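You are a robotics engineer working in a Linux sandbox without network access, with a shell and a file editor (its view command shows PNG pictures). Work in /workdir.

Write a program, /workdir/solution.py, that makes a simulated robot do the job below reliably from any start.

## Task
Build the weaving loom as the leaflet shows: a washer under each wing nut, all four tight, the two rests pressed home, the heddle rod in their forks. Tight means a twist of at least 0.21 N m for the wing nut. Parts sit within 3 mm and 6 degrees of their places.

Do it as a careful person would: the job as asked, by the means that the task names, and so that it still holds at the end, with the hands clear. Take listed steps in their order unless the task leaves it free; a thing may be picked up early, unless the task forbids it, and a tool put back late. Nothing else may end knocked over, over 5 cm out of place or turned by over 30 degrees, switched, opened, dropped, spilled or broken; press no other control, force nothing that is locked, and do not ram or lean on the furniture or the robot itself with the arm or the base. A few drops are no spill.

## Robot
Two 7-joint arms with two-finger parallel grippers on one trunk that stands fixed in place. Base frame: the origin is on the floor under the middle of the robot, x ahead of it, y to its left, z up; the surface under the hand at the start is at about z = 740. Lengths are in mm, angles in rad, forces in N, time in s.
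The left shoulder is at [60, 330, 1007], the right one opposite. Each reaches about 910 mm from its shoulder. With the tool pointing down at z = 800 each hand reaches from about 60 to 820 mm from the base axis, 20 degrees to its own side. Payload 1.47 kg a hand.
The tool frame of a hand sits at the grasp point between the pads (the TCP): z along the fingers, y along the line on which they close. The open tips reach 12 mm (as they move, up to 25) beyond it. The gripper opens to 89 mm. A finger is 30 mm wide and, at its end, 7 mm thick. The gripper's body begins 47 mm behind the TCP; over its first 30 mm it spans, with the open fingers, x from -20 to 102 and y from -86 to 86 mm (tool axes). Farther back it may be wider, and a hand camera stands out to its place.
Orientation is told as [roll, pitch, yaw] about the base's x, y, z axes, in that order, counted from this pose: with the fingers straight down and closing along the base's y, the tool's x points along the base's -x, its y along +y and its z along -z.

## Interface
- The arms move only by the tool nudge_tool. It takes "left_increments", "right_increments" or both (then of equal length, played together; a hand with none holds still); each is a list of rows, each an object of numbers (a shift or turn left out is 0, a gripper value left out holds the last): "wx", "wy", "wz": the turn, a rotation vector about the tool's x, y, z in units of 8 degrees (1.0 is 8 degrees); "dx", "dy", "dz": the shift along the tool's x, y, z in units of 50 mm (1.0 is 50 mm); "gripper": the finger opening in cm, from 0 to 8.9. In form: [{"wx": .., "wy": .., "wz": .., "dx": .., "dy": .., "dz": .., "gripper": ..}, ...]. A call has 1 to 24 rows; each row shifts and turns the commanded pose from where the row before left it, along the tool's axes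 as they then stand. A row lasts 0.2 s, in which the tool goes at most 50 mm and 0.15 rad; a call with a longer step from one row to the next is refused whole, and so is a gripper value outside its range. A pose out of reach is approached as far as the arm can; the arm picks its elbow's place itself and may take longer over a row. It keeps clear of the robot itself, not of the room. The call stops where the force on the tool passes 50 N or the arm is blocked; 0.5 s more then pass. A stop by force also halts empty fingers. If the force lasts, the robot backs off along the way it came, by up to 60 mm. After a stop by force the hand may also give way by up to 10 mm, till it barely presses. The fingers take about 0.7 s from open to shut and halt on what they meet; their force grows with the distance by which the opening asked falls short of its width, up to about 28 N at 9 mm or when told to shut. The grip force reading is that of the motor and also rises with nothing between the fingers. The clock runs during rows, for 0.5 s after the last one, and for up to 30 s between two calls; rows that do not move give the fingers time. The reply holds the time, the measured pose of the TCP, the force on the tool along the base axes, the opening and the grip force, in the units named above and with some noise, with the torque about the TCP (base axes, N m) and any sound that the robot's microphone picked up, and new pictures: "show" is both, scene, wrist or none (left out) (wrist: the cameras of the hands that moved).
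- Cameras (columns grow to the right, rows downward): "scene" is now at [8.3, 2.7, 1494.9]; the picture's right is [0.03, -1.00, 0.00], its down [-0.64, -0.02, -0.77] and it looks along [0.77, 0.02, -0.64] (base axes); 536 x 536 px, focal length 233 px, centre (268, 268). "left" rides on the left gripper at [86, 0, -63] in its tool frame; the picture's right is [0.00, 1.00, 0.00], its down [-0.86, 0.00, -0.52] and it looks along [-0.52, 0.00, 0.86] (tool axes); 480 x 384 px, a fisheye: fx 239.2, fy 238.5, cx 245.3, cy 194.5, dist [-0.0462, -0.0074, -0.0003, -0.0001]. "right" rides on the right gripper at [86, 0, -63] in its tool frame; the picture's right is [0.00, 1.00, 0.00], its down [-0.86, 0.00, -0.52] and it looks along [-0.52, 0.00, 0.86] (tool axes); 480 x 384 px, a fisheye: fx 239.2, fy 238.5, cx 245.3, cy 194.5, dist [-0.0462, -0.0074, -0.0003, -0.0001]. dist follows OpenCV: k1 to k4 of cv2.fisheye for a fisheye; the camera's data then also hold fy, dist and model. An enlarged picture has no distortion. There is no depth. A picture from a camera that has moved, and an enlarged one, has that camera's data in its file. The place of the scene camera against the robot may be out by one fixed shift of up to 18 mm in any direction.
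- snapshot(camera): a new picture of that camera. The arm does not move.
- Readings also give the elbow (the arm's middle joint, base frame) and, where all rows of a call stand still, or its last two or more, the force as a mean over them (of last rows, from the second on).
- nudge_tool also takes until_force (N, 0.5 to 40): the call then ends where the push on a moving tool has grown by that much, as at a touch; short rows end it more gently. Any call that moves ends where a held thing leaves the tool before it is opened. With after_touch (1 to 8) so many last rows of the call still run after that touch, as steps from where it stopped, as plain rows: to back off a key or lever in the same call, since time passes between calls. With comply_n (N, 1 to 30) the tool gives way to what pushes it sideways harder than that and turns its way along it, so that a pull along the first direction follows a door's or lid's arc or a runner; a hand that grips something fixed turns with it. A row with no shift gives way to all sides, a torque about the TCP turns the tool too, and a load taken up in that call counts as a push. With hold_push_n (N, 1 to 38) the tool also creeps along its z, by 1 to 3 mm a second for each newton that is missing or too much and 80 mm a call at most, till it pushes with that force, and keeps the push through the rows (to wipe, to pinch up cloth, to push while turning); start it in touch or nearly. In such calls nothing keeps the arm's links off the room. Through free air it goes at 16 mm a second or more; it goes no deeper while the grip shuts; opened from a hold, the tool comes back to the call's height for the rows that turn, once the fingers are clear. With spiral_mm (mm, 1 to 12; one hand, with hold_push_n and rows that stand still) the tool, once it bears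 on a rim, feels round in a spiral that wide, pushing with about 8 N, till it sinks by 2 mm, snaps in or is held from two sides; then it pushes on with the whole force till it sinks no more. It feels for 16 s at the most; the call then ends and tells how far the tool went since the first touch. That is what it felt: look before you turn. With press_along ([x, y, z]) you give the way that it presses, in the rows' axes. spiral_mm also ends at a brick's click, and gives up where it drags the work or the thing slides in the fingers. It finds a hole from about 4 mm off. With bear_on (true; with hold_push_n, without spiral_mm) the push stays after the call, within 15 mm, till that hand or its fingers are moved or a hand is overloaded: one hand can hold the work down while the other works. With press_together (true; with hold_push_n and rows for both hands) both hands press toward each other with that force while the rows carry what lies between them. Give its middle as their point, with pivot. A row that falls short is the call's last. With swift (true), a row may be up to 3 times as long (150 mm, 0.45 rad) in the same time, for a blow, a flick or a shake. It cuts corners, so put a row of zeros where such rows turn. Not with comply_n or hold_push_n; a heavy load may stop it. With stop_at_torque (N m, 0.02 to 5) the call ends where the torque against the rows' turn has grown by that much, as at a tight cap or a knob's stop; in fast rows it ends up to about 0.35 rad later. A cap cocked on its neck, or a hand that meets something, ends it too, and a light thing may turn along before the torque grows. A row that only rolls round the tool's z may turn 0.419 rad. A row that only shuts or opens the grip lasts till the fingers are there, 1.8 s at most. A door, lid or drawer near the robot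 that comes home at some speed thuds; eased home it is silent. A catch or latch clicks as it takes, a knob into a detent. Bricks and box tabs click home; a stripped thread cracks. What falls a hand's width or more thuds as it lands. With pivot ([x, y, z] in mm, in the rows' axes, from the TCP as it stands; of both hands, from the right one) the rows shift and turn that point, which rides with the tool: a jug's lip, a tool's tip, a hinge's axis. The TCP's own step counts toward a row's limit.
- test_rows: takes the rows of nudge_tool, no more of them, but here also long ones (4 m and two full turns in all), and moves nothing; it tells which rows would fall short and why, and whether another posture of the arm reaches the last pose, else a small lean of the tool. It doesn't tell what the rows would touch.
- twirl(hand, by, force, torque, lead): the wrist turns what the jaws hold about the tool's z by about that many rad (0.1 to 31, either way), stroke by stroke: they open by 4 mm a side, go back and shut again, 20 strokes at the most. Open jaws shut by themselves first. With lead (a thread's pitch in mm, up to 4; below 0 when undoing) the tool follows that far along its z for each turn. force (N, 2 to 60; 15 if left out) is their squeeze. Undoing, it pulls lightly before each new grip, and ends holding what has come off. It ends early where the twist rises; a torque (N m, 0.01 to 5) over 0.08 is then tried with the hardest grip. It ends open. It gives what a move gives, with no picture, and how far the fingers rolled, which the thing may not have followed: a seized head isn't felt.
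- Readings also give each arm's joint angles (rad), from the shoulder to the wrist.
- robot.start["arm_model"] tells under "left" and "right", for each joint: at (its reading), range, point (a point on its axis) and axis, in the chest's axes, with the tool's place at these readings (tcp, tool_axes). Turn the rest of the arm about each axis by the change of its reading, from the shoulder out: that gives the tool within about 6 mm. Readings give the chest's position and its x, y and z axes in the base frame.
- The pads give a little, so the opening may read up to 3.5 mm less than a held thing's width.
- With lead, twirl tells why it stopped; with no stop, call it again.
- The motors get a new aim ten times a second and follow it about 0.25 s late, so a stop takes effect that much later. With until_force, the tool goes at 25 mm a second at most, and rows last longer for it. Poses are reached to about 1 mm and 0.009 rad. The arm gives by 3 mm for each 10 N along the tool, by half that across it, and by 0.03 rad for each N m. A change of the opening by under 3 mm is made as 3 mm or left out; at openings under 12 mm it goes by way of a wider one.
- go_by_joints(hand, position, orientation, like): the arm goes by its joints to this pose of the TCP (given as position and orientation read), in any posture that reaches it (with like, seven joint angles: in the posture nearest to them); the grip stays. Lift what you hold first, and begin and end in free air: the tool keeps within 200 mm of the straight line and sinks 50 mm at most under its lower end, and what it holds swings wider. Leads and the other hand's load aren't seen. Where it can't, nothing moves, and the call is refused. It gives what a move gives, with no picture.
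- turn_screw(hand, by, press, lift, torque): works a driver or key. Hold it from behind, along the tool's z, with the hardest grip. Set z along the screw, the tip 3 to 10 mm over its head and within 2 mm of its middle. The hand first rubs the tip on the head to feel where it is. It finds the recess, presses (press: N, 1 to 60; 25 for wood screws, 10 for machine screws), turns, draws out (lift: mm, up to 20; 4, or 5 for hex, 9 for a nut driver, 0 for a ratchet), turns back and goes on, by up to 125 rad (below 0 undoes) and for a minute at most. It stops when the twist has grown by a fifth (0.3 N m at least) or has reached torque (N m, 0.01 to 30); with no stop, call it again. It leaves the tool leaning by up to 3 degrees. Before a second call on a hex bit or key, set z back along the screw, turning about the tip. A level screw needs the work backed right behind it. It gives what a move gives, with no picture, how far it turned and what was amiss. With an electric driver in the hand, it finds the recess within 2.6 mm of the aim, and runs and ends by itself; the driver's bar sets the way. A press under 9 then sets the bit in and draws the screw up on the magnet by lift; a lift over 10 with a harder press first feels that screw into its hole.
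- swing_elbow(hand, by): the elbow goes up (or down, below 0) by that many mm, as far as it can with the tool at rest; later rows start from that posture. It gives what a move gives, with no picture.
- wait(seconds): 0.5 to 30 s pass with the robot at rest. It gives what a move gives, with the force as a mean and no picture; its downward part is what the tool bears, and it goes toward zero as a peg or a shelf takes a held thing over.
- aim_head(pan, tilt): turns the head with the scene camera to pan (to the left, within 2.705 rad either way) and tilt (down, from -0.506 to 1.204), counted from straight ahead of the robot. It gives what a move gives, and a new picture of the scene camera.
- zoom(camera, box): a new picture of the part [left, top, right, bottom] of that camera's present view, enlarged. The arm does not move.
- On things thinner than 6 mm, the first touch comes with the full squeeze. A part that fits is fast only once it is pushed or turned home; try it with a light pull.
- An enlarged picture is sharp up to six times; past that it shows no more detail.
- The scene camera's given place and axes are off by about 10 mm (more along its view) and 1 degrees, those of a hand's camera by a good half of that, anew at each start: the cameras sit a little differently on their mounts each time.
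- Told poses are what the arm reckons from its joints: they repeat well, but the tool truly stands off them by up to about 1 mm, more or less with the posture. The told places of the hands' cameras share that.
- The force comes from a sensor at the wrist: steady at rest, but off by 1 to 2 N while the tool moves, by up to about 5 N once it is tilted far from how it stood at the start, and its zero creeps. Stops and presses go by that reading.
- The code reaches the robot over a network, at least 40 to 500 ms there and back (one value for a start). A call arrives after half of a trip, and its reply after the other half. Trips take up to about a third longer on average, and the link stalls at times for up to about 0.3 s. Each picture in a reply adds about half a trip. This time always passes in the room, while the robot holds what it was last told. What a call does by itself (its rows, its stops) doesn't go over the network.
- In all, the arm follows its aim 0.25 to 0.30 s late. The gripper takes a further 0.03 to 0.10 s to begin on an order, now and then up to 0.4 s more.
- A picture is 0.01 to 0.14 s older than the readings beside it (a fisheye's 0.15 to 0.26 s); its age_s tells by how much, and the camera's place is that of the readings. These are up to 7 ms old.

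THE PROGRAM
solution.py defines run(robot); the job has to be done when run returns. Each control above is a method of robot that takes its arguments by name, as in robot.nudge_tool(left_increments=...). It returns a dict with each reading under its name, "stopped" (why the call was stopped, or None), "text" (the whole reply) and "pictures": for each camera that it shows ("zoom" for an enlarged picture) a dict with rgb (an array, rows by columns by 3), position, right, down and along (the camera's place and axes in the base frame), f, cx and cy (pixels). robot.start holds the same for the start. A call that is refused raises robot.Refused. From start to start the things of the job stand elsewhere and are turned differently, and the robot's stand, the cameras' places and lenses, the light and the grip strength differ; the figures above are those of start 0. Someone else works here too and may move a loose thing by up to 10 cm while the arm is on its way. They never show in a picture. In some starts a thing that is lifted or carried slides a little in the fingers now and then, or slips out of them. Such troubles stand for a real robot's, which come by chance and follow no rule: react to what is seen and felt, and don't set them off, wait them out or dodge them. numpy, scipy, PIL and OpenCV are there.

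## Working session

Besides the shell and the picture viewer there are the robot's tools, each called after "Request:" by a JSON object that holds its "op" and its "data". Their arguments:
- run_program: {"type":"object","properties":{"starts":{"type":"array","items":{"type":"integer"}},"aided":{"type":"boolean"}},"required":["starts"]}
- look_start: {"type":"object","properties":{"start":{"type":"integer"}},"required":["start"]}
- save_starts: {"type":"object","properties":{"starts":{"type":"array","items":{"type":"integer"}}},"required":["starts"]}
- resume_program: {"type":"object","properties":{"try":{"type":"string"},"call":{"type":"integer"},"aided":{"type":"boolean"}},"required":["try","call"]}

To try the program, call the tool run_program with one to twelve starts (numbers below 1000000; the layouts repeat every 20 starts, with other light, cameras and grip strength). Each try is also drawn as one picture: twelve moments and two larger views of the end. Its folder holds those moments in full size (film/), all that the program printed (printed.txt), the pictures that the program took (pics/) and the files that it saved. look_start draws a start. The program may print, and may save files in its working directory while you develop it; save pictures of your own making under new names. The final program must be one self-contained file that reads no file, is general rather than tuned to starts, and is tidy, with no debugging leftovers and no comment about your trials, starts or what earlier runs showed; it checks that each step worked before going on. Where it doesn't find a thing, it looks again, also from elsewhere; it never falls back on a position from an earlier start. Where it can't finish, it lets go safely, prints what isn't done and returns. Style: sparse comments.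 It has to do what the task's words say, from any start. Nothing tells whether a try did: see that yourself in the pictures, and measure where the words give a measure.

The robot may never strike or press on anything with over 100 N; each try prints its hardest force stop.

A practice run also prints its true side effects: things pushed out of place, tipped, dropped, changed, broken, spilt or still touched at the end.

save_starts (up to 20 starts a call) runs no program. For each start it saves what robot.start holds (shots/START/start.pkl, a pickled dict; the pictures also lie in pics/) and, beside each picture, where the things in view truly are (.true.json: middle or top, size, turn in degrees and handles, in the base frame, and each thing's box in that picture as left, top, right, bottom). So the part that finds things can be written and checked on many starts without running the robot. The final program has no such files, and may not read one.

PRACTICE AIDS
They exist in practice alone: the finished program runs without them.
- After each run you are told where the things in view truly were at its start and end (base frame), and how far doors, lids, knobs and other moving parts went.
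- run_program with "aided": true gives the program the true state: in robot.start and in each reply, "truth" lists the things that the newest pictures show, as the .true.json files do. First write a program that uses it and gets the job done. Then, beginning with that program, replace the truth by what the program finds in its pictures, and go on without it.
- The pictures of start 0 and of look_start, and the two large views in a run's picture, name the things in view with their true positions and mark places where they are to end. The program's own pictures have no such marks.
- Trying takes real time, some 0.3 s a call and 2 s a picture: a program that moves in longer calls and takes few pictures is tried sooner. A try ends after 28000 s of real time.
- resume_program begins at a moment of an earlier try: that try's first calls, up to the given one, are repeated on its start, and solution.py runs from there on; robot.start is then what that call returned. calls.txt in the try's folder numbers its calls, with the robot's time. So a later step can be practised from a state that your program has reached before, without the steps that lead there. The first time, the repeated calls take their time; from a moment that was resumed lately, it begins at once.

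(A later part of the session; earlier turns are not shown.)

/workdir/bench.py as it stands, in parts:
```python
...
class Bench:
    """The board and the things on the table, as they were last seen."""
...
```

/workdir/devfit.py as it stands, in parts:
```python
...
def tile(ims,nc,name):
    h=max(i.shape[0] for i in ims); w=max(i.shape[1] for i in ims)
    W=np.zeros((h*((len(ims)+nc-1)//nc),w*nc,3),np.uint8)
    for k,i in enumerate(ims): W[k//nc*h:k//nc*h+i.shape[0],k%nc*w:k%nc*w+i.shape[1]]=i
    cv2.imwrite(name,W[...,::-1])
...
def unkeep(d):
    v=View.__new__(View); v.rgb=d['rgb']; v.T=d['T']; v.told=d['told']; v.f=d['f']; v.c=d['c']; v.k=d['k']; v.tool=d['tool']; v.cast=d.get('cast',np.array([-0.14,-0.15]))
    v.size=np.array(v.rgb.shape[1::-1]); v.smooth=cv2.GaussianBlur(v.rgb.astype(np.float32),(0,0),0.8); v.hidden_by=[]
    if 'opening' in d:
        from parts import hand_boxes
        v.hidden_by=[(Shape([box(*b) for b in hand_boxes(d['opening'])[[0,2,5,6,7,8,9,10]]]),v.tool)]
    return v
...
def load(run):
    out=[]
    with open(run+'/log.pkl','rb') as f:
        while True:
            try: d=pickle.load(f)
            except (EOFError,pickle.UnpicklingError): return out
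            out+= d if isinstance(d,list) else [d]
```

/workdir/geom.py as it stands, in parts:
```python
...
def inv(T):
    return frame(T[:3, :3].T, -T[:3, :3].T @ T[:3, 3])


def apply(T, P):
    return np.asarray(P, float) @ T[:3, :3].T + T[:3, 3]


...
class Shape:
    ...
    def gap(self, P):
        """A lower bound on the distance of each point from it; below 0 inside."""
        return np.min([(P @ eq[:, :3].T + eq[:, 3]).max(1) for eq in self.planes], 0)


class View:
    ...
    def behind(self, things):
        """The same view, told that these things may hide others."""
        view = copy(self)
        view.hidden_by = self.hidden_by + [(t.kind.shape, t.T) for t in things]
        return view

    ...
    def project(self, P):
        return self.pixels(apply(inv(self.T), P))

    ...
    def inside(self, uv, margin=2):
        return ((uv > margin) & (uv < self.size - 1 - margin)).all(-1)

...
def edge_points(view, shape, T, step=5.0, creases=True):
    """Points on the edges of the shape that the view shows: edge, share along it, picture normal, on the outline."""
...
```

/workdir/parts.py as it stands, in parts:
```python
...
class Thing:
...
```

```bash
cd /workdir && cat dev.py prog.py mk.sh build.sh devfit.py t_plan.py; ls runs runs/014_start110 | head -60
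```

```text
import pickle, os, time, traceback, functools, sys, io
np.set_printoptions(precision=2, suppress=True, linewidth=200)
_LOG = open('dev.log', 'w')
_PKL = open('log.pkl', 'wb')
class D: job = None; calls = 0; views = 0; depth = 0; t0 = time.time()
def now(): return D.job.state['time_s'] if D.job else 0
def say(*a):
    print(f'{now():6.1f} #{D.calls}' + ' ' * D.depth, *a, file=_LOG, flush=True)
import re as _re
START = int(_re.search(r'start(\d+)', os.getcwd()).group(1)) if _re.search(r'start(\d+)', os.getcwd()) else -1
def six(T):
    return np.r_[T[:3,3], Rot.from_matrix(T[:3,:3]).as_rotvec()*100]
def pose_text(T):
    return f'{T[:3,3].round(1)} yaw {np.degrees(np.arctan2(T[1,0],T[0,0])):.1f} tilt {np.degrees(np.arccos(np.clip(T[2,2],-1,1))):.1f}'
def brief(a):
    if isinstance(a, Thing): return f'<{a.kind.name} {pose_text(a.T)}>'
    if isinstance(a, Hand): return a.name
    if isinstance(a, Carry):
        e = a.goal @ inv(a.grasp); lean = lambda T: np.degrees(np.arcsin(T[2,0])).round()
        return f'<{a.hand.name} c{a.cost:.1f} w{a.grip.width:.0f}+{a.opening-a.grip.width:.0f} p{lean(a.tool):.0f}/r{np.degrees(np.arcsin(a.tool[2,1])):.0f}->p{lean(e):.0f} {a.goal[:3,3].round()}>'
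    if isinstance(a, np.ndarray): return str(a[:3,3].round(1)) if a.shape == (4,4) else str(a.round(2).tolist()) if a.size < 10 else '..'
    if isinstance(a, tuple): return '(' + ' '.join(map(brief, a)) + ')'
    if isinstance(a, (list, View, dict)): return '..'
    if isinstance(a, float): return f'{a:.2f}'
    return str(a) if not hasattr(a, '__dict__') else ''
def rep(h, tag=''):
    say(tag, 'pos', h.pose[:3,3], 'aim', h.aim[:3,3], 'w', h.opening, 'F', h.reading('wrist_force'), 'M', h.reading('ft_torque').round(3).tolist(), 'J7', h.joints[6])
def trace(cls, name, after=None, quiet=False):
    f = getattr(cls, name)
    @functools.wraps(f)
    def g(self, *a, **k):
        if not quiet: say(name, *map(brief, a)); D.depth += 1
        t = time.process_time()
        try: r = f(self, *a, **k)
        finally: D.depth -= not quiet
        if after: after(self, r, *a, **k)
        elif quiet: say(name, *map(brief, a), '->', brief(r), f'{time.process_time()-t:.1f}s')
        return r
    setattr(cls, name, g)
def world():
    return [(t.kind.name, t.T.copy(), t.built) for t in D.job.bench.things] if D.job and D.job.bench else []
def _zoomed(h, v, *a):
    v.id = D.views; D.views += 1
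    pickle.dump(dict(tag='view', id=v.id, hand=h.name, jpg=cv2.imencode('.png', v.rgb)[1], T=v.T, told=v.told, f=v.f, c=v.c, k=v.k, cast=v.cast, tool=v.tool, opening=h.opening, time=now(), world=world()), _PKL); _PKL.flush()
def keep_world(tag):
    pickle.dump(dict(tag='world', why=tag, id=D.views, world=world(), fix={h.name:(h.fix,h.cast,h.mount) for h in D.job.hands}), _PKL); _PKL.flush()
trace(Hand, 'zoom', _zoomed, True)
def _called(h, r, control, **k):
    extra = [l for l in r['text'].split('\n') if not _re.match(r'(time_s|left_|right_|chest|head pan|\w+ joints allow)', l) and l.strip()]
    if r['stopped'] or extra: say('  !', control, r['stopped'], '|', ' '.join(extra)[:260])
trace(Hand, 'call', _called, True)
for n in ('prepare','survey','study','fetch','take','put','choose_site','put_aside','lay_rails','true_rails','lay_beam','put_washer','put_nut','stand_up','put_rest','put_rod','recover','free_up'):
    if hasattr(Loom, n): trace(Loom, n)
trace(Planner, 'first_carry', None, True)
trace(Loom, 'measure_rails', None, True)
trace(Loom, 'lower', lambda s, r, h, g, *a, **k: say('lower', f'{r:.2f}', 'miss', (h.pose-g)[:2,3], 'F', h.reading('wrist_force'), 'w', h.opening), True)
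trace(Hand, 'grip', lambda h, r, o: say('grip', round(o,1), r) if o == 0 else None, True)
def _fit(b, r, views, thing, *a, **k): D.met = r[1]
trace(Bench, 'fit', _fit, True)
def _best(b, r, *a, **k): D.met = r[1]
trace(Bench, 'best_pose', _best, True)
def wrap_measure(name):
    f = getattr(Loom, name)
    def g(self, hand, *a):
        thing = a[0] if a else hand.load
        before = thing.T.copy() if a else hand.grasp.copy(); v = D.views
        try: return f(self, hand, *a)
        finally:
            new = thing.T if a else hand.grasp
            say(name, f'v{v}', hand.name[0], brief(thing) if a else f'w {hand.opening} ' + pose_text(new), 'd', six(inv(before) @ new).round(1), f'met {D.met:.2f}'); keep_world(name)
    setattr(Loom, name, g)
wrap_measure('inspect'); wrap_measure('regard')
def _stock(s, r, views):
    keep_world('stock'); say('stock', 'board', six(s.bench.board), *[six(h.fix) for h in s.hands])
    for t in s.bench.things[1:]:
        if t.kind is not washer or len(s.bench.all(washer)) < 4: say('   ', brief(t), t.built)
trace(Loom, 'take_stock', _stock, True)
_sight = Loom.sight_stud
def sight(self, hand, corner):
    top = self.stud_tops()[corner]; v = D.views
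    r = _sight(self, hand, corner); say('sight', f'v{v}', corner, hand.name, r, 'd', r - top, f'met {D.fitmet:.2f}'); keep_world('sight'); return r
Loom.sight_stud = sight
_fitf = fit
def fit(*a, **k):
    r = _fitf(*a, **k); D.fitmet = r[1]; return r
class Counting:
    def __init__(self, robot): self.__dict__['robot'] = robot
    def __getattr__(self, n):
        a = getattr(self.robot, n)
        if n in ('start', 'Refused'): return a
        def g(**k):
            D.calls += 1
            return a(**k)
        return g
def save(tag):
    j = D.job; path = os.path.abspath(f'state_{tag}.pkl')
    pickle.dump(dict(calls=D.calls, things=[(t.kind.name, t.T, t.built, t.studied) for t in j.bench.things],
        hands=[dict(mount=h.mount, fix=h.fix, cast=h.cast, aim=h.aim, grasp=h.grasp, load=j.bench.things.index(h.load) if h.load else None, lens=h.lens.__dict__) for h in j.hands],
        busy=[h.name for h in j.busy], state={k: v for k, v in j.state.items() if k != 'pictures'}, extra={k: v for k, v in j.__dict__.items() if k not in ('robot','state','hands','busy','bench','planner')}), open(path, 'wb'))
    say('SAVED', tag)
def restore(robot, path):
    d = pickle.load(open(path, 'rb')); j = Loom.__new__(Loom); j.__dict__.update(d['extra']); j.robot = robot
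    j.state = d['state']; j.state.update({k: v for k, v in robot.start.items() if k != 'pictures'})
    kinds = {k.name: k for k in (rail, beam, rod, washer, nut, rest, holders)}
    j.bench = Bench.__new__(Bench); j.bench.things = []
    for k, T, b, s in d['things']:
        t = Thing(kinds[k], T, b); t.studied = s; j.bench.things.append(t)
    j.bench.holders = j.bench.things[0]; j.hands = []
    for name, hd in zip(('left', 'right'), d['hands']):
        h = Hand.__new__(Hand); h.robot, h.state, h.name, h.side = robot, j.state, name, 1 if name == 'left' else -1
        h.arm = Arm(j.state['arm_model'][name], j.state['chest position']); h.__dict__.update(hd); h.rested = False; h.lens = View.__new__(View); h.lens.__dict__.update(hd['lens'])
        h.load = None if hd['load'] is None else j.bench.things[hd['load']]; j.hands.append(h)
    j.busy = [h for h in j.hands if h.name in d['busy']]; j.planner = Planner(j.bench, j.hands); D.calls = d['calls']; D.job = j
    return j
def run(robot):
    try: main(Counting(robot))
    except Exception: say(traceback.format_exc()); print(traceback.format_exc()[-300:])
    say('END real', round(time.time() - D.t0), 'cpu', round(time.process_time()))
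trace(Loom,'refit_rail',lambda s,r,*a: say('refit',s.last[0],round(s.last[1],2)),True)
def main(robot):
    j = D.job = Loom(robot)
    j.prepare(); j.choose_site(); say('site', j.site[:3,3]); save('stock')
    j.lay_rails(); j.true_rails(); save('rails')
    j.lay_beam(0); j.lay_beam(1); save('beams')
    for k in range(4): j.put_washer(k)
    save('washers')
#!/bin/bash
./build.sh geom.py parts.py see.py bench.py hand.py plan.py work.py job.py dev.py ${1:-prog.py} && python3 -m py_compile solution.py && (python3 -m pyflakes solution.py 2>/dev/null | grep -v 'redefinition\|imported but' | head)
#!/bin/bash
# usage: build.sh files...  -> solution.py
cat "$@" | grep -v '^from \(geom\|work\|bench\|parts\|hand\|see\|job\|plan\) import' > solution.py
from geom import *
import pickle
from scipy.optimize import least_squares
def p6(x): return frame(turn(np.array(x[3:6])/100), x[:3])
def draw(view, items, sc=2, step=3):
    im=cv2.resize(view.rgb,None,fx=sc,fy=sc,interpolation=cv2.INTER_CUBIC).copy()
    for shape,T in items:
        e,t,P,uv,n,o=edge_points(view,shape,T,step)
        for q,oo in zip(uv,o):
            q=np.round((q+0.5)*sc-0.5).astype(int); cv2.circle(im,tuple(int(a) for a in q),0 if sc<2 else 1,(255,0,0) if oo else (0,255,0),-1)
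    return im
def tile(ims,nc,name):
    h=max(i.shape[0] for i in ims); w=max(i.shape[1] for i in ims)
    W=np.zeros((h*((len(ims)+nc-1)//nc),w*nc,3),np.uint8)
    for k,i in enumerate(ims): W[k//nc*h:k//nc*h+i.shape[0],k%nc*w:k%nc*w+i.shape[1]]=i
    cv2.imwrite(name,W[...,::-1])
def bundle(views, x0, scene, reaches=(12,8,5,3,2,2), prior=None, verbose=True, creases=True, step=5, keep=None):
    """scene(x, full) -> (list of cam poses, list of (Shape or V, T, view idx list or None, tint))"""
    x=np.array(x0,float); x0=x.copy()
    for reach in reaches:
        cams,items=scene(x,True); obs=[]
        for vi,v in enumerate(views):
            v.T=cams[vi]
            for k,(shape,T,vs,tint) in enumerate(items):
                if vs is not None and vi not in vs: continue
                e,t,P,uv,n,o=edge_points(v,shape,T,step,creases)
                if len(e)<3: continue
                d,w=find_edges(v,uv,n,o,reach,tint)
                g=w>0
                if keep is not None: g&=keep(vi,k,P,o)
                obs.append((vi,k,shape.E[e[g]],t[g],(uv+d[:,None]*n)[g],n[g],w[g]))
        def res(x,split=False):
            cams,items=scene(x,False); out=[]
            for vi,k,E,t,q,n,w in obs:
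                V,T=items[k][:2]
                if isinstance(V,Shape): V=V.V
                P=V[E[:,0]]+t[:,None]*(V[E[:,1]]-V[E[:,0]])
                out.append(((views[vi].pixels(apply(inv(cams[vi])@T,P))-q)*n).sum(1)*(1 if split else w))
            if split: return out
            if prior is not None: out.append((x-x0)/prior)
            return np.concatenate(out)
        n_pr=0 if prior is None else len(x)
        for it in range(4):
            r=res(x); J=np.stack([(res(x+1e-3*e)-r)/1e-3 for e in np.eye(len(x))],1) if it==0 else J
            W=1/(1+(r/(reach/4))**2)
            if n_pr: W[-n_pr:]=1
            H=J.T@(W[:,None]*J)
            x=x-np.linalg.solve(H+1e-6*np.eye(len(x)),J.T@(W*r))
        bundle.sd=np.sqrt(np.diag(np.linalg.inv(H+1e-6*np.eye(len(x)))))*0.3
        r=np.concatenate(res(x,True))
        if verbose: print(reach,len(r),'med',np.median(abs(r)).round(3),'inl',(abs(r)<1).mean().round(2))
    cams,items=scene(x,True)
    for v,c in zip(views,cams): v.T=c
    return x,items
def warm(c): return np.log((c[...,0]+8)/(c[...,2]+8))
def unkeep(d):
    v=View.__new__(View); v.rgb=d['rgb']; v.T=d['T']; v.told=d['told']; v.f=d['f']; v.c=d['c']; v.k=d['k']; v.tool=d['tool']; v.cast=d.get('cast',np.array([-0.14,-0.15]))
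    v.size=np.array(v.rgb.shape[1::-1]); v.smooth=cv2.GaussianBlur(v.rgb.astype(np.float32),(0,0),0.8); v.hidden_by=[]
    if 'opening' in d:
        from parts import hand_boxes
        v.hidden_by=[(Shape([box(*b) for b in hand_boxes(d['opening'])[[0,2,5,6,7,8,9,10]]]),v.tool)]
    return v
np.set_printoptions(precision=2,suppress=True,linewidth=170)

def load(run):
    out=[]
    with open(run+'/log.pkl','rb') as f:
        while True:
            try: d=pickle.load(f)
            except (EOFError,pickle.UnpicklingError): return out
            out+= d if isinstance(d,list) else [d]
from plan import *
import pickle,time,sys
np.set_printoptions(precision=2,suppress=True,linewidth=170)
KINDS={k.name:k for k in (rail,beam,rod,washer,nut,rest)}
def world(n):
    B,ts=pickle.load(open(f'tmp/world{n}.pkl','rb')); s=pickle.load(open(f'shots/{n}/start.pkl','rb'))
    b=Bench.__new__(Bench); b.holders=Thing(holders,B,True); b.things=[b.holders]+[Thing(KINDS[k],T) for k,T in ts]
    hands=[Hand(None,s,h) for h in ('left','right')]
    return b,hands,Planner(b,hands)
def desc(c):
    if c is None: return 'NONE'
    lean=lambda T: np.degrees(np.arcsin(T[2,0])).round()
    e=c.goal@inv(c.grasp)
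    return f'{c.hand.name[0]} c{c.cost:.1f} w{c.grip.width:.0f}+{c.opening-c.grip.width:.0f} p{lean(c.tool):.0f}/r{np.degrees(np.arcsin(c.tool[2,1])):.0f}->p{lean(e):.0f} {c.goal[:2,3].round()}'
if __name__=='__main__':
  for n in eval(sys.argv[1]):
    b,hands,pl=world(n); print('layout',n,b.board[:2,3].round())
    for th in b.all(nut):
        t=time.process_time(); c,fin=pl.first_carry(th,pl.upright_goals(th),GRIPS[nut][:1]); print('  nut',th.middle.round(),np.degrees(np.arccos(th.T[2,2])).round(),fin,desc(c),f'{time.process_time()-t:.1f}s')
    for th in b.all(rest):
        c0=b.board@frame(p=[-150,35,0]); goals=[(0,frame(rz(a),c0[:3,3]+[x,0,20+6])) for x in (0,) for a in (np.pi/2,-np.pi/2)]
        b.things=[t for t in b.things if t.kind not in (rail,beam)]
        for x in (0,184):
            t=time.process_time(); c,fin=pl.first_carry(th,[(0,shifted(g,[x,0,0])) for _,g in goals],GRIPS[rest][:2]); print('  rest',th.middle.round(),np.degrees(np.arccos(th.T[2,2])).round(),fin,desc(c),f'{time.process_time()-t:.1f}s')
runs:
002_start1
003_start0
004_start0
005_start0
007_start0
008_start10
008_start13
008_start16
008_start18
008_start2
008_start5
009_start0
010_start0
011_start0
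011_start1
011_start2
011_start3
011_start4
011_start5
012_start100
012_start101
012_start102
012_start103
012_start104
012_start105
012_start106
012_start107
012_start108
012_start109
013_start110
013_start111
014_start110
014_start111
014_start112

runs/014_start110:
calls.txt
dev.log
film
film.png
log.pkl
pics
printed.txt
solution.py
state_beams.pkl
state_rails.pkl
state_stock.pkl
state_washers.pkl
```

View /workdir/runs/014_start110/film.png

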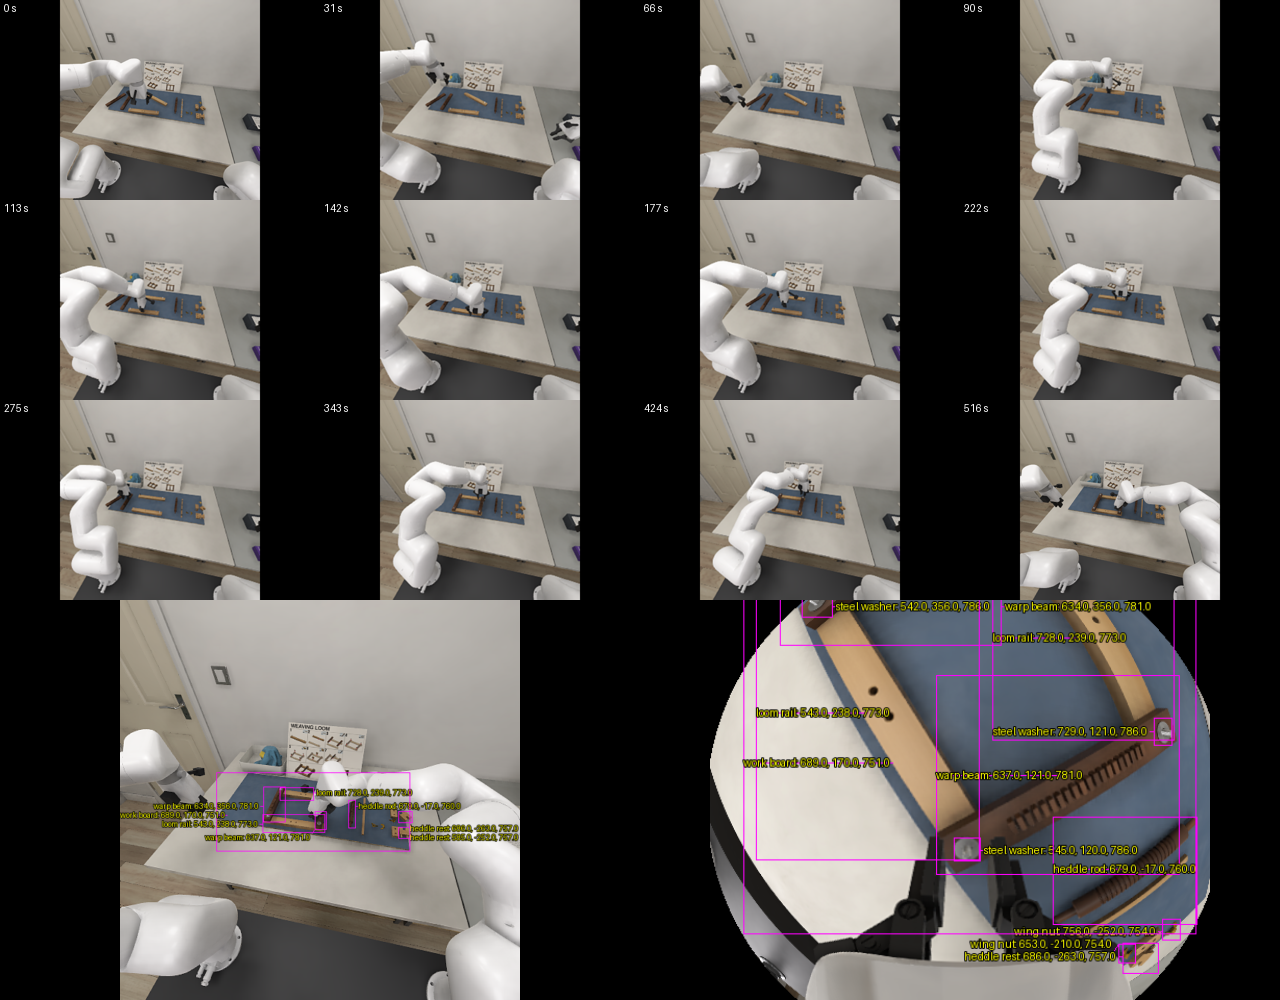

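```bash
cd /workdir && cut -c1-190 runs/014_start110/dev.log | head -230
```

```text
   0.0 #0 prepare
  50.0 #48  stock board [689.8  170.15 749.     0.     0.     0.06] [ 2.06  2.56 -3.6  -0.73  0.17  0.42] [ -2.78  -1.75 -17.18   0.11   0.94  -0.55]
  50.0 #48      <rail [537.8 268.8 749. ] yaw 93.1 tilt 0.1> False
  50.0 #48      <rail [718.4 201.  749.3] yaw 64.7 tilt 0.7> False
  50.0 #48      <beam [636.6 590.  749.2] yaw 151.5 tilt 0.2> False
  50.0 #48      <beam [634.5 472.4 749.3] yaw -2.6 tilt 0.2> False
  50.0 #48      <heddle rod [679.3 -17.1 761.2] yaw -0.1 tilt 0.8> False
  50.0 #48      <wing nut [ 760.  -257.1  762.3] yaw 38.3 tilt 120.7> False
  50.0 #48      <wing nut [ 646.1 -212.9  758.3] yaw -68.1 tilt 115.8> False
  50.0 #48      <wing nut [ 601.1 -121.4  755.8] yaw -113.3 tilt 70.8> False
  50.0 #48      <wing nut [ 606.6 -169.4  758.9] yaw -2.7 tilt 115.3> False
  50.0 #48      <rest [ 696.  -253.6  759.1] yaw 132.4 tilt 92.8> False
  50.0 #48      <rest [ 572.5 -251.8  757.6] yaw -90.2 tilt 90.8> False
  50.0 #48 choose_site
  50.0 #48 site [634.75 240.11 749.  ]
  50.0 #48 SAVED stock
  50.0 #48 lay_rails
  50.0 #48  fetch <rail [718.4 201.  749.3] yaw 64.7 tilt 0.7> ..
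  50.0 #48   first_carry <rail [718.4 201.  749.3] yaw 64.7 tilt 0.7> .. .. -> (<left c0.6 w32+14 p0/r-1->p0 [727. 240. 749.]> True) 0.1s
  72.3 #54   inspect v28 l <rail [718.8 200.9 748.6] yaw 64.7 tilt 0.1> d [ 0.1 -0.3 -0.7 -1.2 -0.3 -0. ] met 0.97
  72.3 #54   take <rail [718.8 200.9 748.6] yaw 64.7 tilt 0.1> <left c0.1 w32+14 p-0/r-0->p-0 [727. 240. 749.]>
  80.7 #60    lower -0.21 miss [0.64 0.39] F [-0.4  0.2  0.3] w 46.1
  82.3 #61    grip 0 32.0
  84.1 #64    regard v30 l w 32.0 [-0.7  0.  28. ] yaw 0.1 tilt 179.9 d [-0.2  0.2 -0.3 -0.2 -0.   0.1] met 0.89
  84.1 #64  put <left c0.1 w32+14 p-0/r-0->p-0 [727. 240. 749.]> 0.35
  91.5 #69   regard v32 l w 32.0 [-1. -0. 28.] yaw 0.1 tilt 179.8 d [-0.3  0.   0.   0.1  0.2 -0. ] met 0.94
 100.0 #75   lower -0.56 miss [ 0.96 -0.06] F [0.1 0.1 1.7] w 32.0
 103.0 #79   inspect v34 l <rail [728.1 239.6 748.4] yaw -89.7 tilt 0.2> d [ 0.6  0.4  0.9 -0.3 -0.2  0. ] met 0.92
 103.0 #79  fetch <rail [537.8 268.8 749. ] yaw 93.1 tilt 0.1> ..
 103.0 #79   first_carry <rail [537.8 268.8 749. ] yaw 93.1 tilt 0.1> .. .. -> (<left c0.6 w32+14 p0/r0->p-0 [543. 240. 749.]> True) 0.1s
 108.2 #84   inspect v36 l <rail [538.1 267.9 748.7] yaw 93.1 tilt 0.2> d [-0.9 -0.3 -0.3 -0.   0.2 -0.1] met 0.93
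 108.2 #84   take <rail [538.1 267.9 748.7] yaw 93.1 tilt 0.2> <left c0.1 w32+14 p0/r0->p-0 [543. 240. 749.]>
 116.5 #90    lower -0.47 miss [-0.46  0.5 ] F [-0.3  0.2  0.5] w 45.4
 117.5 #91    grip 0 32.0
 119.3 #94    regard v38 l w 32.0 [ 0.3  0.1 27.9] yaw 179.9 tilt 179.4 d [ 0.1  0.6 -0.5  0.4 -0.2 -0.1] met 0.89
 119.3 #94  put <left c0.1 w32+14 p0/r0->p-0 [543. 240. 749.]> 0.35
 121.0 #97   regard v40 l w 32.0 [ 0.4  0.1 27.8] yaw 179.9 tilt 179.5 d [-0.1 -0.   0.1 -0.1  0.1 -0. ] met 0.96
 129.8 #103     ! nudge_tool stopped in row 7 (left hand): the force on the tool changed by as much as was asked; the commanded pose now lies on the row's line, as far along as the tool got 
 129.8 #103   lower -0.43 miss [0.84 0.31] F [-0.1  0.3  0.8] w 32.0
 132.8 #107   inspect v42 l <rail [543.8 240.5 748.4] yaw 90.1 tilt 0.2> d [ 0.  -0.3 -0.2 -0.   0.4 -0. ] met 0.93
 132.8 #107 true_rails
 144.8 #117  measure_rails -> [[0.71, 2.11], [-0.9, 2.12]] 0.5s
 144.8 #117  fetch <rail [543.4 240.7 748.8] yaw 90.1 tilt 0.0> ..
 144.8 #117   first_carry <rail [543.4 240.7 748.8] yaw 90.1 tilt 0.0> .. .. -> (<left c0.6 w32+14 p-0/r-0->p-0 [544. 239. 749.]> True) 0.1s
 150.0 #122   inspect v48 l <rail [543.9 240.4 748.4] yaw 90.1 tilt 0.2> d [-0.3 -0.5 -0.4 -0.   0.3 -0.1] met 0.96
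 150.0 #122   take <rail [543.9 240.4 748.4] yaw 90.1 tilt 0.2> <left c0.1 w32+14 p0/r-0->p-0 [544. 239. 749.]>
 158.2 #128    lower 0.35 miss [-0.68  0.14] F [-0.3  0.   0.7] w 46.1
 159.8 #129    grip 0 32.0
 161.6 #132    regard v50 l w 32.0 [ 0.5  0.  28.5] yaw -179.9 tilt 179.5 d [-0.1  0.8  0.   0.5 -0.3  0. ] met 0.95
 161.6 #132  put <left c0.1 w32+14 p0/r-0->p-0 [544. 239. 749.]> 0.30
 163.3 #135   regard v52 l w 32.0 [ 0.5  0.  28.4] yaw -179.9 tilt 179.5 d [-0.  -0.   0.  -0.   0.1 -0. ] met 0.96
 172.2 #141     ! nudge_tool stopped in row 7 (left hand): the force on the tool changed by as much as was asked; the commanded pose now lies on the row's line, as far along as the tool got 
 172.2 #141   lower -0.54 miss [-0.7   0.09] F [-0.8  0.4  1.3] w 32.0
 175.2 #145   inspect v54 l <rail [543.1 238.8 748.6] yaw 90.6 tilt 0.2> d [ 0.1 -0.3  0.   0.4  0.3 -0.1] met 0.94
 187.2 #155  measure_rails -> [[-1.34, 1.04], [-0.31, 1.04]] 0.7s
 187.2 #155  fetch <rail [542.9 239.5 748.8] yaw 90.8 tilt 0.0> ..
 187.2 #155   first_carry <rail [542.9 239.5 748.8] yaw 90.8 tilt 0.0> .. .. -> (<left c0.6 w32+14 p0/r-0->p-0 [544. 238. 749.]> True) 0.1s
 192.4 #160   inspect v60 l <rail [543.1 238.9 748.6] yaw 90.6 tilt 0.2> d [-0.6 -0.2 -0.2  0.1  0.3 -0.3] met 0.94
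 192.4 #160   take <rail [543.1 238.9 748.6] yaw 90.6 tilt 0.2> <left c0.1 w32+14 p0/r0->p-0 [544. 238. 749.]>
 198.7 #164    lower 0.02 miss [-0.75 -0.23] F [-0.6  0.2  0.9] w 45.4
 199.7 #165    grip 0 32.0
 201.5 #168    regard v62 l w 32.0 [-0.5  0.  28.2] yaw -179.9 tilt 179.4 d [ 0.1  0.9 -0.   1.  -0.3 -0. ] met 0.94
 201.5 #168  put <left c0.1 w32+14 p0/r0->p-0 [544. 238. 749.]> 0.30
 203.2 #171   regard v64 l w 32.0 [-0.6 -0.  28.2] yaw -179.9 tilt 179.5 d [ 0.1 -0.  -0.  -0.2 -0.   0. ] met 0.95
 211.7 #177   lower -0.61 miss [0.54 0.77] F [-0.5  0.6  0.5] w 32.0
 214.8 #181   inspect v66 l <rail [544.8 239.  748.6] yaw 90.5 tilt 0.2> d [-0.3 -0.5  1.2 -0.   0.4 -0.1] met 0.94
 226.9 #191  measure_rails -> [[0.27, 0.7], [0.94, 0.7]] 0.6s
 226.9 #191  fetch <rail [544.3 239.5 748.7] yaw 90.6 tilt 0.1> ..
 226.9 #191   first_carry <rail [544.3 239.5 748.7] yaw 90.6 tilt 0.1> .. .. -> (<left c0.6 w32+14 p0/r-0->p-0 [544. 239. 749.]> True) 0.1s
 232.0 #196   inspect v72 l <rail [544.5 239.2 748.4] yaw 90.6 tilt 0.2> d [-0.2 -0.2 -0.3  0.1  0.3 -0.1] met 0.96
 232.0 #196   take <rail [544.5 239.2 748.4] yaw 90.6 tilt 0.2> <left c0.1 w32+14 p0/r-0->p-0 [544. 239. 749.]>
 239.2 #201    lower 0.42 miss [0.69 0.13] F [-0.3 -0.1  0.8] w 46.4
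 240.5 #202    grip 0 32.0
 242.3 #205    regard v74 l w 32.0 [ 0.5  0.  28.2] yaw -179.8 tilt 179.7 d [-1.  -0.7  0.1  0.2 -0.2 -0.2] met 0.95
 242.3 #205  put <left c0.1 w32+14 p0/r-0->p-0 [544. 239. 749.]> 0.30
 244.0 #208   regard v76 l w 32.0 [ 0.5  0.  28.1] yaw -179.8 tilt 179.7 d [-0.1 -0.   0.1 -0.1  0.1 -0. ] met 0.95
 253.0 #214     ! nudge_tool stopped in row 7 (left hand): the force on the tool changed by as much as was asked; the commanded pose now lies on the row's line, as far along as the tool got 
 253.0 #214   lower -0.70 miss [-0.26 -0.47] F [-0.3  0.   1.4] w 32.0
 256.0 #218   inspect v78 l <rail [543.6 238.6 748.7] yaw 90.5 tilt 0.1> d [ 0.  -0.4  0.5 -0.4  0.7  0.1] met 0.93
 268.0 #228  measure_rails -> [[-0.61, 0.47], [0.55, 0.48]] 0.5s
 268.0 #228 SAVED rails
 268.0 #228 lay_beam 0
 268.0 #228  fetch <beam [634.5 472.4 749.3] yaw -2.6 tilt 0.2> ..
 268.0 #228   first_carry <beam [634.5 472.4 749.3] yaw -2.6 tilt 0.2> .. .. -> (<left c0.5 w30+14 p0/r-0->p-0 [634. 358. 769.]> True) 0.3s
 272.7 #233   inspect v84 l <beam [634.4 472.7 748.5] yaw -2.6 tilt 0.2> d [-0.2  0.4 -0.8 -0.4 -0.1  0. ] met 1.00
 272.7 #233   take <beam [634.4 472.7 748.5] yaw -2.6 tilt 0.2> <left c0.0 w30+14 p-0/r0->p-0 [634. 358. 769.]>
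 281.0 #239    lower 0.25 miss [-0.66  0.24] F [-0.5  0.3  1.1] w 43.5
 282.0 #240    grip 0 30.1
 283.8 #243    regard v86 l w 30.1 [ 0.4 -0.1 27.8] yaw -0.1 tilt 179.7 d [-0.2  0.7 -0.3 -0.1  0.3 -0. ] met 1.00
 288.1 #248  regard v88 l w 30.1 [ 0.4 -0.1 27.8] yaw -0.1 tilt 179.9 d [-0.   0.1  0.1  0.4  0.1 -0.1] met 0.99
 288.1 #250  refit [-0.01 -0.48  0.02] 0.96
 288.1 #250  refit [ 0. -0. -0.] 0.0
 297.0 #257  lower -0.05 miss [-0.24  0.35] F [-0.4  0.2  0.5] w 30.1
 299.6 #258  lower -0.15 miss [-0.14 -0.65] F [-1.4  0.1  3. ] w 30.1
 302.6 #260 lay_beam 1
 302.6 #260  fetch <beam [636.6 590.  749.2] yaw 151.5 tilt 0.2> ..
 302.6 #260   first_carry <beam [636.6 590.  749.2] yaw 151.5 tilt 0.2> .. .. -> (<left c0.5 w30+14 p-0/r0->p-0 [636. 122. 769.]> True) 0.2s
 307.2 #265   inspect v92 l <beam [636.5 590.7 748.7] yaw 151.5 tilt 0.2> d [ 0.4 -0.6 -0.5  0.  -0.   0.1] met 1.00
 307.2 #265   take <beam [636.5 590.7 748.7] yaw 151.5 tilt 0.2> <left c0.0 w30+14 p0/r0->p-0 [636. 122. 769.]>
 315.6 #271    lower 0.18 miss [-0.19 -0.1 ] F [-0.4  0.2  1.1] w 44.2
 316.6 #272    grip 0 30.1
 318.5 #275    regard v94 l w 30.1 [ 0.4 -0.1 27.5] yaw -179.7 tilt 179.8 d [-0.2  0.4 -0.3  0.3 -0.1  0.2] met 0.99
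 323.6 #280  regard v96 l w 30.1 [ 0.5 -0.2 27.5] yaw -179.7 tilt 179.6 d [-0.1 -0.1 -0.1 -0.4  0.1  0. ] met 0.97
 323.6 #282  refit [-0.07 -0.01  0.12] 0.96
 323.6 #282  refit [-0.19  0.17  0.01] 1.0
 332.7 #289  lower -0.49 miss [-0.19  0.08] F [-0.3  0.4  0.1] w 30.1
 335.3 #290  lower -0.19 miss [ 0.11 -0.02] F [-0.8  0.5  1.6] w 30.1
 338.3 #292 SAVED beams
 338.3 #292 put_washer 0
 338.3 #292  fetch <washer [629.5 -74.7 756. ] yaw 0.0 tilt 0.0> ..
 338.3 #292   first_carry <washer [629.5 -74.7 756. ] yaw 0.0 tilt 0.0> .. .. -> (<left c0.6 w18+14 p0/r-0->p0 [727. 358. 791.]> True) 0.6s
 345.6 #296   inspect v100 l <washer [629.7 -73.  756.6] yaw 0.0 tilt 0.0> d [ 0.1  1.7  0.5 -0.   0.  -0. ] met 0.82
 345.6 #296   take <washer [629.7 -73.  756.6] yaw 0.0 tilt 0.0> <left c1.3 w18+6 p-0/r-0->p0 [727. 358. 791.]>
 354.1 #302    lower 0.65 miss [ 0.14 -0.03] F [-0.7  0.2  1. ] w 23.0
 355.2 #303    grip 0 17.9
 357.0 #305    regard v101 l w 17.9 [ 0.5 -0.1 22.9] yaw 0.5 tilt 179.6 d [ 0.5 -0.4  0.4 -0.  -0.3 -0.9] met 0.88
 365.0 #312  sight v102 0 left [727.24 358.43 796.19] d [ 0.64  0.22 -0.4 ] met 0.48
 365.0 #313  regard v104 l w 17.9 [ 0.4 -0.1 22.9] yaw 0.1 tilt 179.6 d [-0.1  0.  -0.1 -0.   0.1  0.8] met 0.92
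 373.0 #319  lower -0.22 miss [-0.   -0.67] F [-0.4  0.3  1.3] w 17.9
 375.9 #321 put_washer 1
 375.9 #321  fetch <washer [569.2 -74.7 756. ] yaw 0.0 tilt 0.0> ..
 375.9 #321   first_carry <washer [569.2 -74.7 756. ] yaw 0.0 tilt 0.0> .. .. -> (<left c0.7 w18+14 p0/r-0->p0 [729. 122. 790.]> True) 0.7s
 383.2 #325   inspect v105 l <washer [569.8 -73.2 756.7] yaw 0.0 tilt 0.0> d [ 0.6  1.5  0.7 -0.   0.  -0. ] met 0.87
 383.2 #325   take <washer [569.8 -73.2 756.7] yaw 0.0 tilt 0.0> <left c1.4 w18+6 p0/r-0->p0 [729. 122. 790.]>
 391.6 #331    lower 0.31 miss [0.49 0.15] F [-0.7  0.1  0.9] w 24.0
 392.6 #332    grip 0 17.9
 394.4 #334    regard v106 l w 17.9 [-0.1 -0.1 22.7] yaw 0.3 tilt 179.7 d [ 0.2  0.3  0.1  0.  -0.3 -1.1] met 0.92
 402.6 #341  sight v107 1 left [729.19 122.42 795.87] d [ 0.61 -0.01 -0.3 ] met 0.56
 402.6 #342  regard v109 l w 17.9 [-0.2 -0.2 22.8] yaw 0.7 tilt 179.8 d [-0.1  0.  -0.2 -0.1  0.1 -0.7] met 0.99
 410.0 #348    ! nudge_tool stopped in row 3 (left hand): the force on the tool changed by as much as was asked; the commanded pose now lies on the row's line, as far along as the tool got |
 410.0 #348  lower 5.22 miss [ 0.32 -0.11] F [-1.1  0.3  0.9] w 17.9
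 416.6 #354  sight v110 1 left [729.2  122.52 796.03] d [0.01 0.09 0.15] met 0.57
 416.6 #355  regard v112 l w 17.9 [-0.2 -0.2 22.7] yaw 0.3 tilt 179.5 d [-0.  -0.   0.1 -0.7  0.8  0.6] met 0.98
 421.6 #358  lower 0.46 miss [ 0.25 -0.55] F [-0.6  0.4  1.2] w 17.9
 424.5 #360 put_washer 2
 424.5 #360  fetch <washer [690.  -74.6 756. ] yaw 0.0 tilt 0.0> ..
 424.5 #360   first_carry <washer [690.  -74.6 756. ] yaw 0.0 tilt 0.0> .. .. -> (<left c2.7 w18+14 p14/r-0->p14 [542. 357. 790.]> True) 0.7s
 431.5 #364   inspect v113 l <washer [689.5 -72.7 756.1] yaw 0.0 tilt 0.0> d [-0.5  1.8  0.1 -0.   0.   0. ] met 0.89
 431.5 #364   take <washer [689.5 -72.7 756.1] yaw 0.0 tilt 0.0> <left c3.3 w18+6 p14/r-0->p14 [542. 357. 790.]>
 437.6 #368    lower 0.03 miss [-0.02  0.14] F [-0.8  0.3  1.3] w 24.0
 438.6 #369    grip 0 17.9
 440.4 #371    regard v114 l w 17.9 [-11.4  -0.1  21.7] yaw -0.5 tilt 166.2 d [ 0.6  0.3  0.9 -0.2 -0.5  0.2] met 0.94
 449.4 #378  sight v115 2 left [542.05 357.19 796.21] d [0.07 0.27 0.2 ] met 0.74
 449.4 #379  regard v117 l w 17.9 [-11.5  -0.1  21.9] yaw -1.4 tilt 166.0 d [-0.1 -0.  -0.2  0.2  0.3  1.6] met 0.92
 456.9 #385    ! nudge_tool stopped in row 3 (left hand): the force on the tool changed by as much as was asked; the commanded pose now lies on the row's line, as far along as the tool got |
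 456.9 #385  lower 5.70 miss [-0.27 -0.75] F [-1.3  0.5  1.4] w 17.9
 463.5 #391  sight v118 2 left [541.91 357.11 796.96] d [-0.14 -0.08  0.75] met 0.75
 463.5 #392  regard v120 l w 17.9 [-11.5  -0.1  21.8] yaw -2.3 tilt 167.4 d [ 0.  -0.   0.  -0.1 -2.4  1.4] met 0.95
 468.7 #395  lower 0.33 miss [ 0.32 -0.37] F [-0.9  0.6  1.3] w 17.9
 471.5 #397 put_washer 3
 471.5 #397  fetch <washer [750.4 -74.6 756. ] yaw 0.0 tilt 0.0> ..
 471.5 #397   first_carry <washer [750.4 -74.6 756. ] yaw 0.0 tilt 0.0> .. .. -> (<right c2.4 w18+14 p14/r-0->p14 [544. 121. 791.]> True) 1.3s
 484.2 #403   inspect v121 r <washer [748.7 -74.3 756.2] yaw 0.0 tilt 0.0> d [-1.7  0.3  0.2  0.  -0.  -0. ] met 0.69
 484.2 #403   take <washer [748.7 -74.3 756.2] yaw 0.0 tilt 0.0> <right c1.9 w18+14 p14/r-0->p14 [544. 121. 791.]>
 492.4 #409    lower -0.93 miss [ 0.24 -0.29] F [-0.5 -0.1  0.2] w 32.0
 493.8 #410    grip 0 17.9
 495.7 #412    regard v122 r w 17.9 [-10.7   0.   19.9] yaw 0.1 tilt 165.6 d [ 1.4 -0.2  2.1 -0.  -0.2 -0. ] met 0.85
 505.4 #419  sight v123 3 right [545.81 120.63 798.27] d [ 1.44 -0.49  1.16] met 0.80
 505.4 #420  regard v125 r w 17.9 [-10.6   0.   19.8] yaw -0.8 tilt 165.8 d [ 0.1 -0.   0.2 -0.1 -0.3  1.6] met 0.91
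 513.5 #426  lower 0.32 miss [ 0.16 -0.71] F [-0.7  0.2  0.1] w 17.9
 516.3 #428 SAVED washers
 516.3 #428 END real 1724 cpu 48
```

```bash
cd /workdir && cut -c1-330 runs/014_start112/dev.log | tail -32; tail -12 runs/014_start112/calls.txt | cut -c1-250; cat runs/014_start112/printed.txt | tail -5; cut -c1-220 runs/014_start111/dev.log | tail -28
```

```text
  File "solution.py", line 1647, in run
    try: main(Counting(robot))
         ~~~~^^^^^^^^^^^^^^^^^
  File "solution.py", line 1654, in main
    j.lay_rails(); j.true_rails(); save('rails')
    ~~~~~~~~~~~^^
  File "solution.py", line 1565, in g
    try: r = f(self, *a, **k)
             ~^^^^^^^^^^^^^^^
  File "solution.py", line 1408, in lay_rails
    self.put(self.fetch(thing, either_way(place)), 0.35)
             ~~~~~~~~~~^^^^^^^^^^^^^^^^^^^^^^^^^^
  File "solution.py", line 1565, in g
    try: r = f(self, *a, **k)
             ~^^^^^^^^^^^^^^^
  File "solution.py", line 1352, in fetch
    if exact and angle_of(exact.tool[:3, :3].T @ carry.tool[:3, :3]) < 0.4 and self.take(thing, exact):
                                                                               ~~~~~~~~~^^^^^^^^^^^^^^
  File "solution.py", line 1565, in g
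    try: r = f(self, *a, **k)
             ~^^^^^^^^^^^^^^^
  File "solution.py", line 1318, in take
    self.rise(hand, 45)
    ~~~~~~~~~^^^^^^^^^^
  File "solution.py", line 1303, in rise
    hand.insist(hand.follow(hand.way(hand.aim, lifted(hand.aim, 8), 4) + hand.way(lifted(hand.aim, 8), hand.above(hand.aim, height), 20), pause=2))
    ~~~~~~~~~~~^^^^^^^^^^^^^^^^^^^^^^^^^^^^^^^^^^^^^^^^^^^^^^^^^^^^^^^^^^^^^^^^^^^^^^^^^^^^^^^^^^^^^^^^^^^^^^^^^^^^^^^^^^^^^^^^^^^^^^^^^^^^^^^^^^^^
  File "solution.py", line 929, in insist
    raise Trouble(f'the {self.name} hand was stopped: {stopped}')
<run_path>.Trouble: the left hand was stopped: stopped in row 6 (left hand): the held thing left the tool; the commanded pose is now the measured one

 112.6 #62 END real 236 cpu 16
51 94.5 s go_by_joints
52 96.9 s nudge_tool
53 97.5 s zoom
54 98.3 s zoom
55 100.2 s nudge_tool
56 101.5 s nudge_tool
57 103.1 s nudge_tool
58 104.6 s nudge_tool
59 106.0 s nudge_tool
60 109.0 s nudge_tool
61 110.6 s nudge_tool
62 112.6 s nudge_tool
^^^^^^^^^^^^^^^^^^^^^^^^^^^^^^^^^^^^^^^^^
  File "solution.py", line 929, in insist
    raise Trouble(f'the {self.name} hand was stopped: {stopped}')
<run_path>.Trouble: the left hand was stopped: stopped in row 6 (left hand): the held thing left the tool; the commanded pose is now the measured one

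 397.1 #242   first_carry <beam [658.1 335.7 749.1] yaw 0.1 tilt 0.1> .. .. -> (<left c0.5 w30+14 p0/r-0->p0 [620. 168. 769.]> True) 0.3s
 405.1 #247   inspect v84 l <beam [658.  336.  748.3] yaw 0.1 tilt 0.3> d [-0.1  0.2 -0.9 -0.2 -0.6  0. ] met 0.97
 405.1 #247   take <beam [658.  336.  748.3] yaw 0.1 tilt 0.3> <left c0.6 w30+14 p0/r-0->p-0 [620. 168. 769.]>
 416.7 #253    lower -0.02 miss [ 0.59 -0.56] F [0.8 0.5 0.3] w 43.5
 418.5 #254    grip 0 30.1
 420.7 #257    regard v86 l w 30.1 [-0.1 -0.  30.3] yaw -0.2 tilt 179.5 d [ 0.6 -0.2 -0.3 -0.5  0.6  0. ] met 0.99
 427.0 #262  regard v88 l w 30.1 [-0.1 -0.  30.3] yaw -0.2 tilt 179.5 d [0. 0. 0. 0. 0. 0.] met 0.35
 427.0 #262 Traceback (most recent call last):
  File "solution.py", line 1647, in run
    try: main(Counting(robot))
         ~~~~^^^^^^^^^^^^^^^^^
  File "solution.py", line 1655, in main
    j.lay_beam(0); j.lay_beam(1); save('beams')
    ~~~~~~~~~~^^^
  File "solution.py", line 1565, in g
    try: r = f(self, *a, **k)
             ~^^^^^^^^^^^^^^^
  File "solution.py", line 1464, in lay_beam
    self.regard(hand)
    ~~~~~~~~~~~^^^^^^
  File "solution.py", line 1598, in g
    try: return f(self, hand, *a)
                ~^^^^^^^^^^^^^^^^
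  File "solution.py", line 1286, in regard
    raise Lost(f'the {thing.kind.name} is not to be seen in the hand')
<run_path>.Lost: the beam is not to be seen in the hand

 427.0 #262 END real 1234 cpu 46
```

```bash
cd /workdir && cat > devview.py <<'EOF'
from devfit import *
from plan import *
import sys
KINDS={k.name:k for k in (rail,beam,rod,washer,nut,rest,holders)}
def getview(d):
    d=dict(d); d['rgb']=cv2.imdecode(d['jpg'],1); return unkeep(d)
def views_of(run):
    L=load(run); return {d['id']:d for d in L if d['tag']=='view'},[d for d in L if d['tag']=='world']
def bench_of(world):
    b=Bench.__new__(Bench); b.things=[Thing(KINDS[k],T,bu) for k,T,bu in world]; b.holders=b.things[0]; return b
def show(run,ids,name='tmp/v.png',nc=3,size=420,overlay=True):
    V,W=views_of(run); ims=[]
    for i in ids:
        v=getview(V[i]); after=[w for w in W if w['id']>i]; world=after[0]['world'] if after else V[i]['world']
        b=bench_of(world)
        im=v.rgb.copy()
        if overlay:
            for t in b.things:
                if v.inside(v.project(t.points)).any() and apply(inv(v.T),t.points)[:,2].min()>5:
                    for q,o in zip(*edge_points(v.behind([u for u in b.things if u is not t and u.gap(t.middle)[0]<200]),t.kind.shape,t.T,7)[3:6:2]):
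                        cv2.circle(im,tuple(int(a) for a in q.round()),1,(255,0,0) if o else (0,255,0),-1)
        im=cv2.resize(im,(size,size*im.shape[0]//im.shape[1]),interpolation=cv2.INTER_AREA); cv2.putText(im,str(i),(4,18),0,0.6,(255,255,0),2); ims.append(im)
    tile(ims,nc,name)
if __name__=='__main__':
    show('runs/'+sys.argv[1],eval(sys.argv[2]),nc=int(sys.argv[3]) if len(sys.argv)>3 else 3,size=int(sys.argv[4]) if len(sys.argv)>4 else 420,overlay=len(sys.argv)<6)
EOF
python3 devview.py 014_start110 "[102,103,107,108,123,124]"; cp tmp/v.png tmp/v1.png; grep -n "regard" runs/014_start111/dev.log | tail -3 | cut -c1-200
```

```text
87: 427.0 #262  regard v88 l w 30.1 [-0.1 -0.  30.3] yaw -0.2 tilt 179.5 d [0. 0. 0. 0. 0. 0.] met 0.35
99:    self.regard(hand)
104:  File "solution.py", line 1286, in regard
```

```bash
cd /workdir && python3 devview.py 014_start111 "[86,87,88,89]" 4 340; cp tmp/v.png tmp/v2.png; grep -v "^ *\(File\|~\|try\|\^\)" runs/014_start112/dev.log | sed -n '14,30p' | cut -c1-250; ls runs/014_start112/film
```

```text
  68.7 #48 choose_site
  68.7 #48 site [584.43 100.68 749.  ]
  68.7 #48 SAVED stock
  68.7 #48 lay_rails
  68.7 #48  fetch <rail [637.7 265.7 749.5] yaw -0.0 tilt 0.2> ..
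  68.7 #48   first_carry <rail [637.7 265.7 749.5] yaw -0.0 tilt 0.2> .. .. -> (<left c0.5 w32+14 p0/r-0->p0 [676. 101. 749.]> True) 0.1s
  96.9 #54   inspect v28 l <rail [638.4 265.3 748.9] yaw -0.0 tilt 0.2> d [ 0.7 -0.4 -0.6 -0.  -0.7  0. ] met 0.90
  96.9 #54   take <rail [638.4 265.3 748.9] yaw -0.0 tilt 0.2> <left c0.0 w32+14 p-0/r-0->p-0 [676. 101. 749.]>
 109.0 #60    lower -0.24 miss [-0.99  0.09] F [0.1 0.2 0.2] w 46.1
 110.6 #61    grip 0 32.0
 112.6 #62      ! nudge_tool stopped in row 6 (left hand): the held thing left the tool; the commanded pose is now the measured one | stopped in row 6 (left hand): the held thing left the tool; the commanded pose is now the measured one
 112.6 #62 Traceback (most recent call last):
    j.lay_rails(); j.true_rails(); save('rails')
    self.put(self.fetch(thing, either_way(place)), 0.35)
    if exact and angle_of(exact.tool[:3, :3].T @ carry.tool[:3, :3]) < 0.4 and self.take(thing, exact):
    self.rise(hand, 45)
    hand.insist(hand.follow(hand.way(hand.aim, lifted(hand.aim, 8), 4) + hand.way(lifted(hand.aim, 8), hand.above(hand.aim, height), 20), pause=2))
00_0s.png
01_5s.png
02_19s.png
03_24s.png
04_41s.png
05_46s.png
06_60s.png
07_67s.png
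08_90s.png
09_97s.png
10_109s.png
11_113s.png
```

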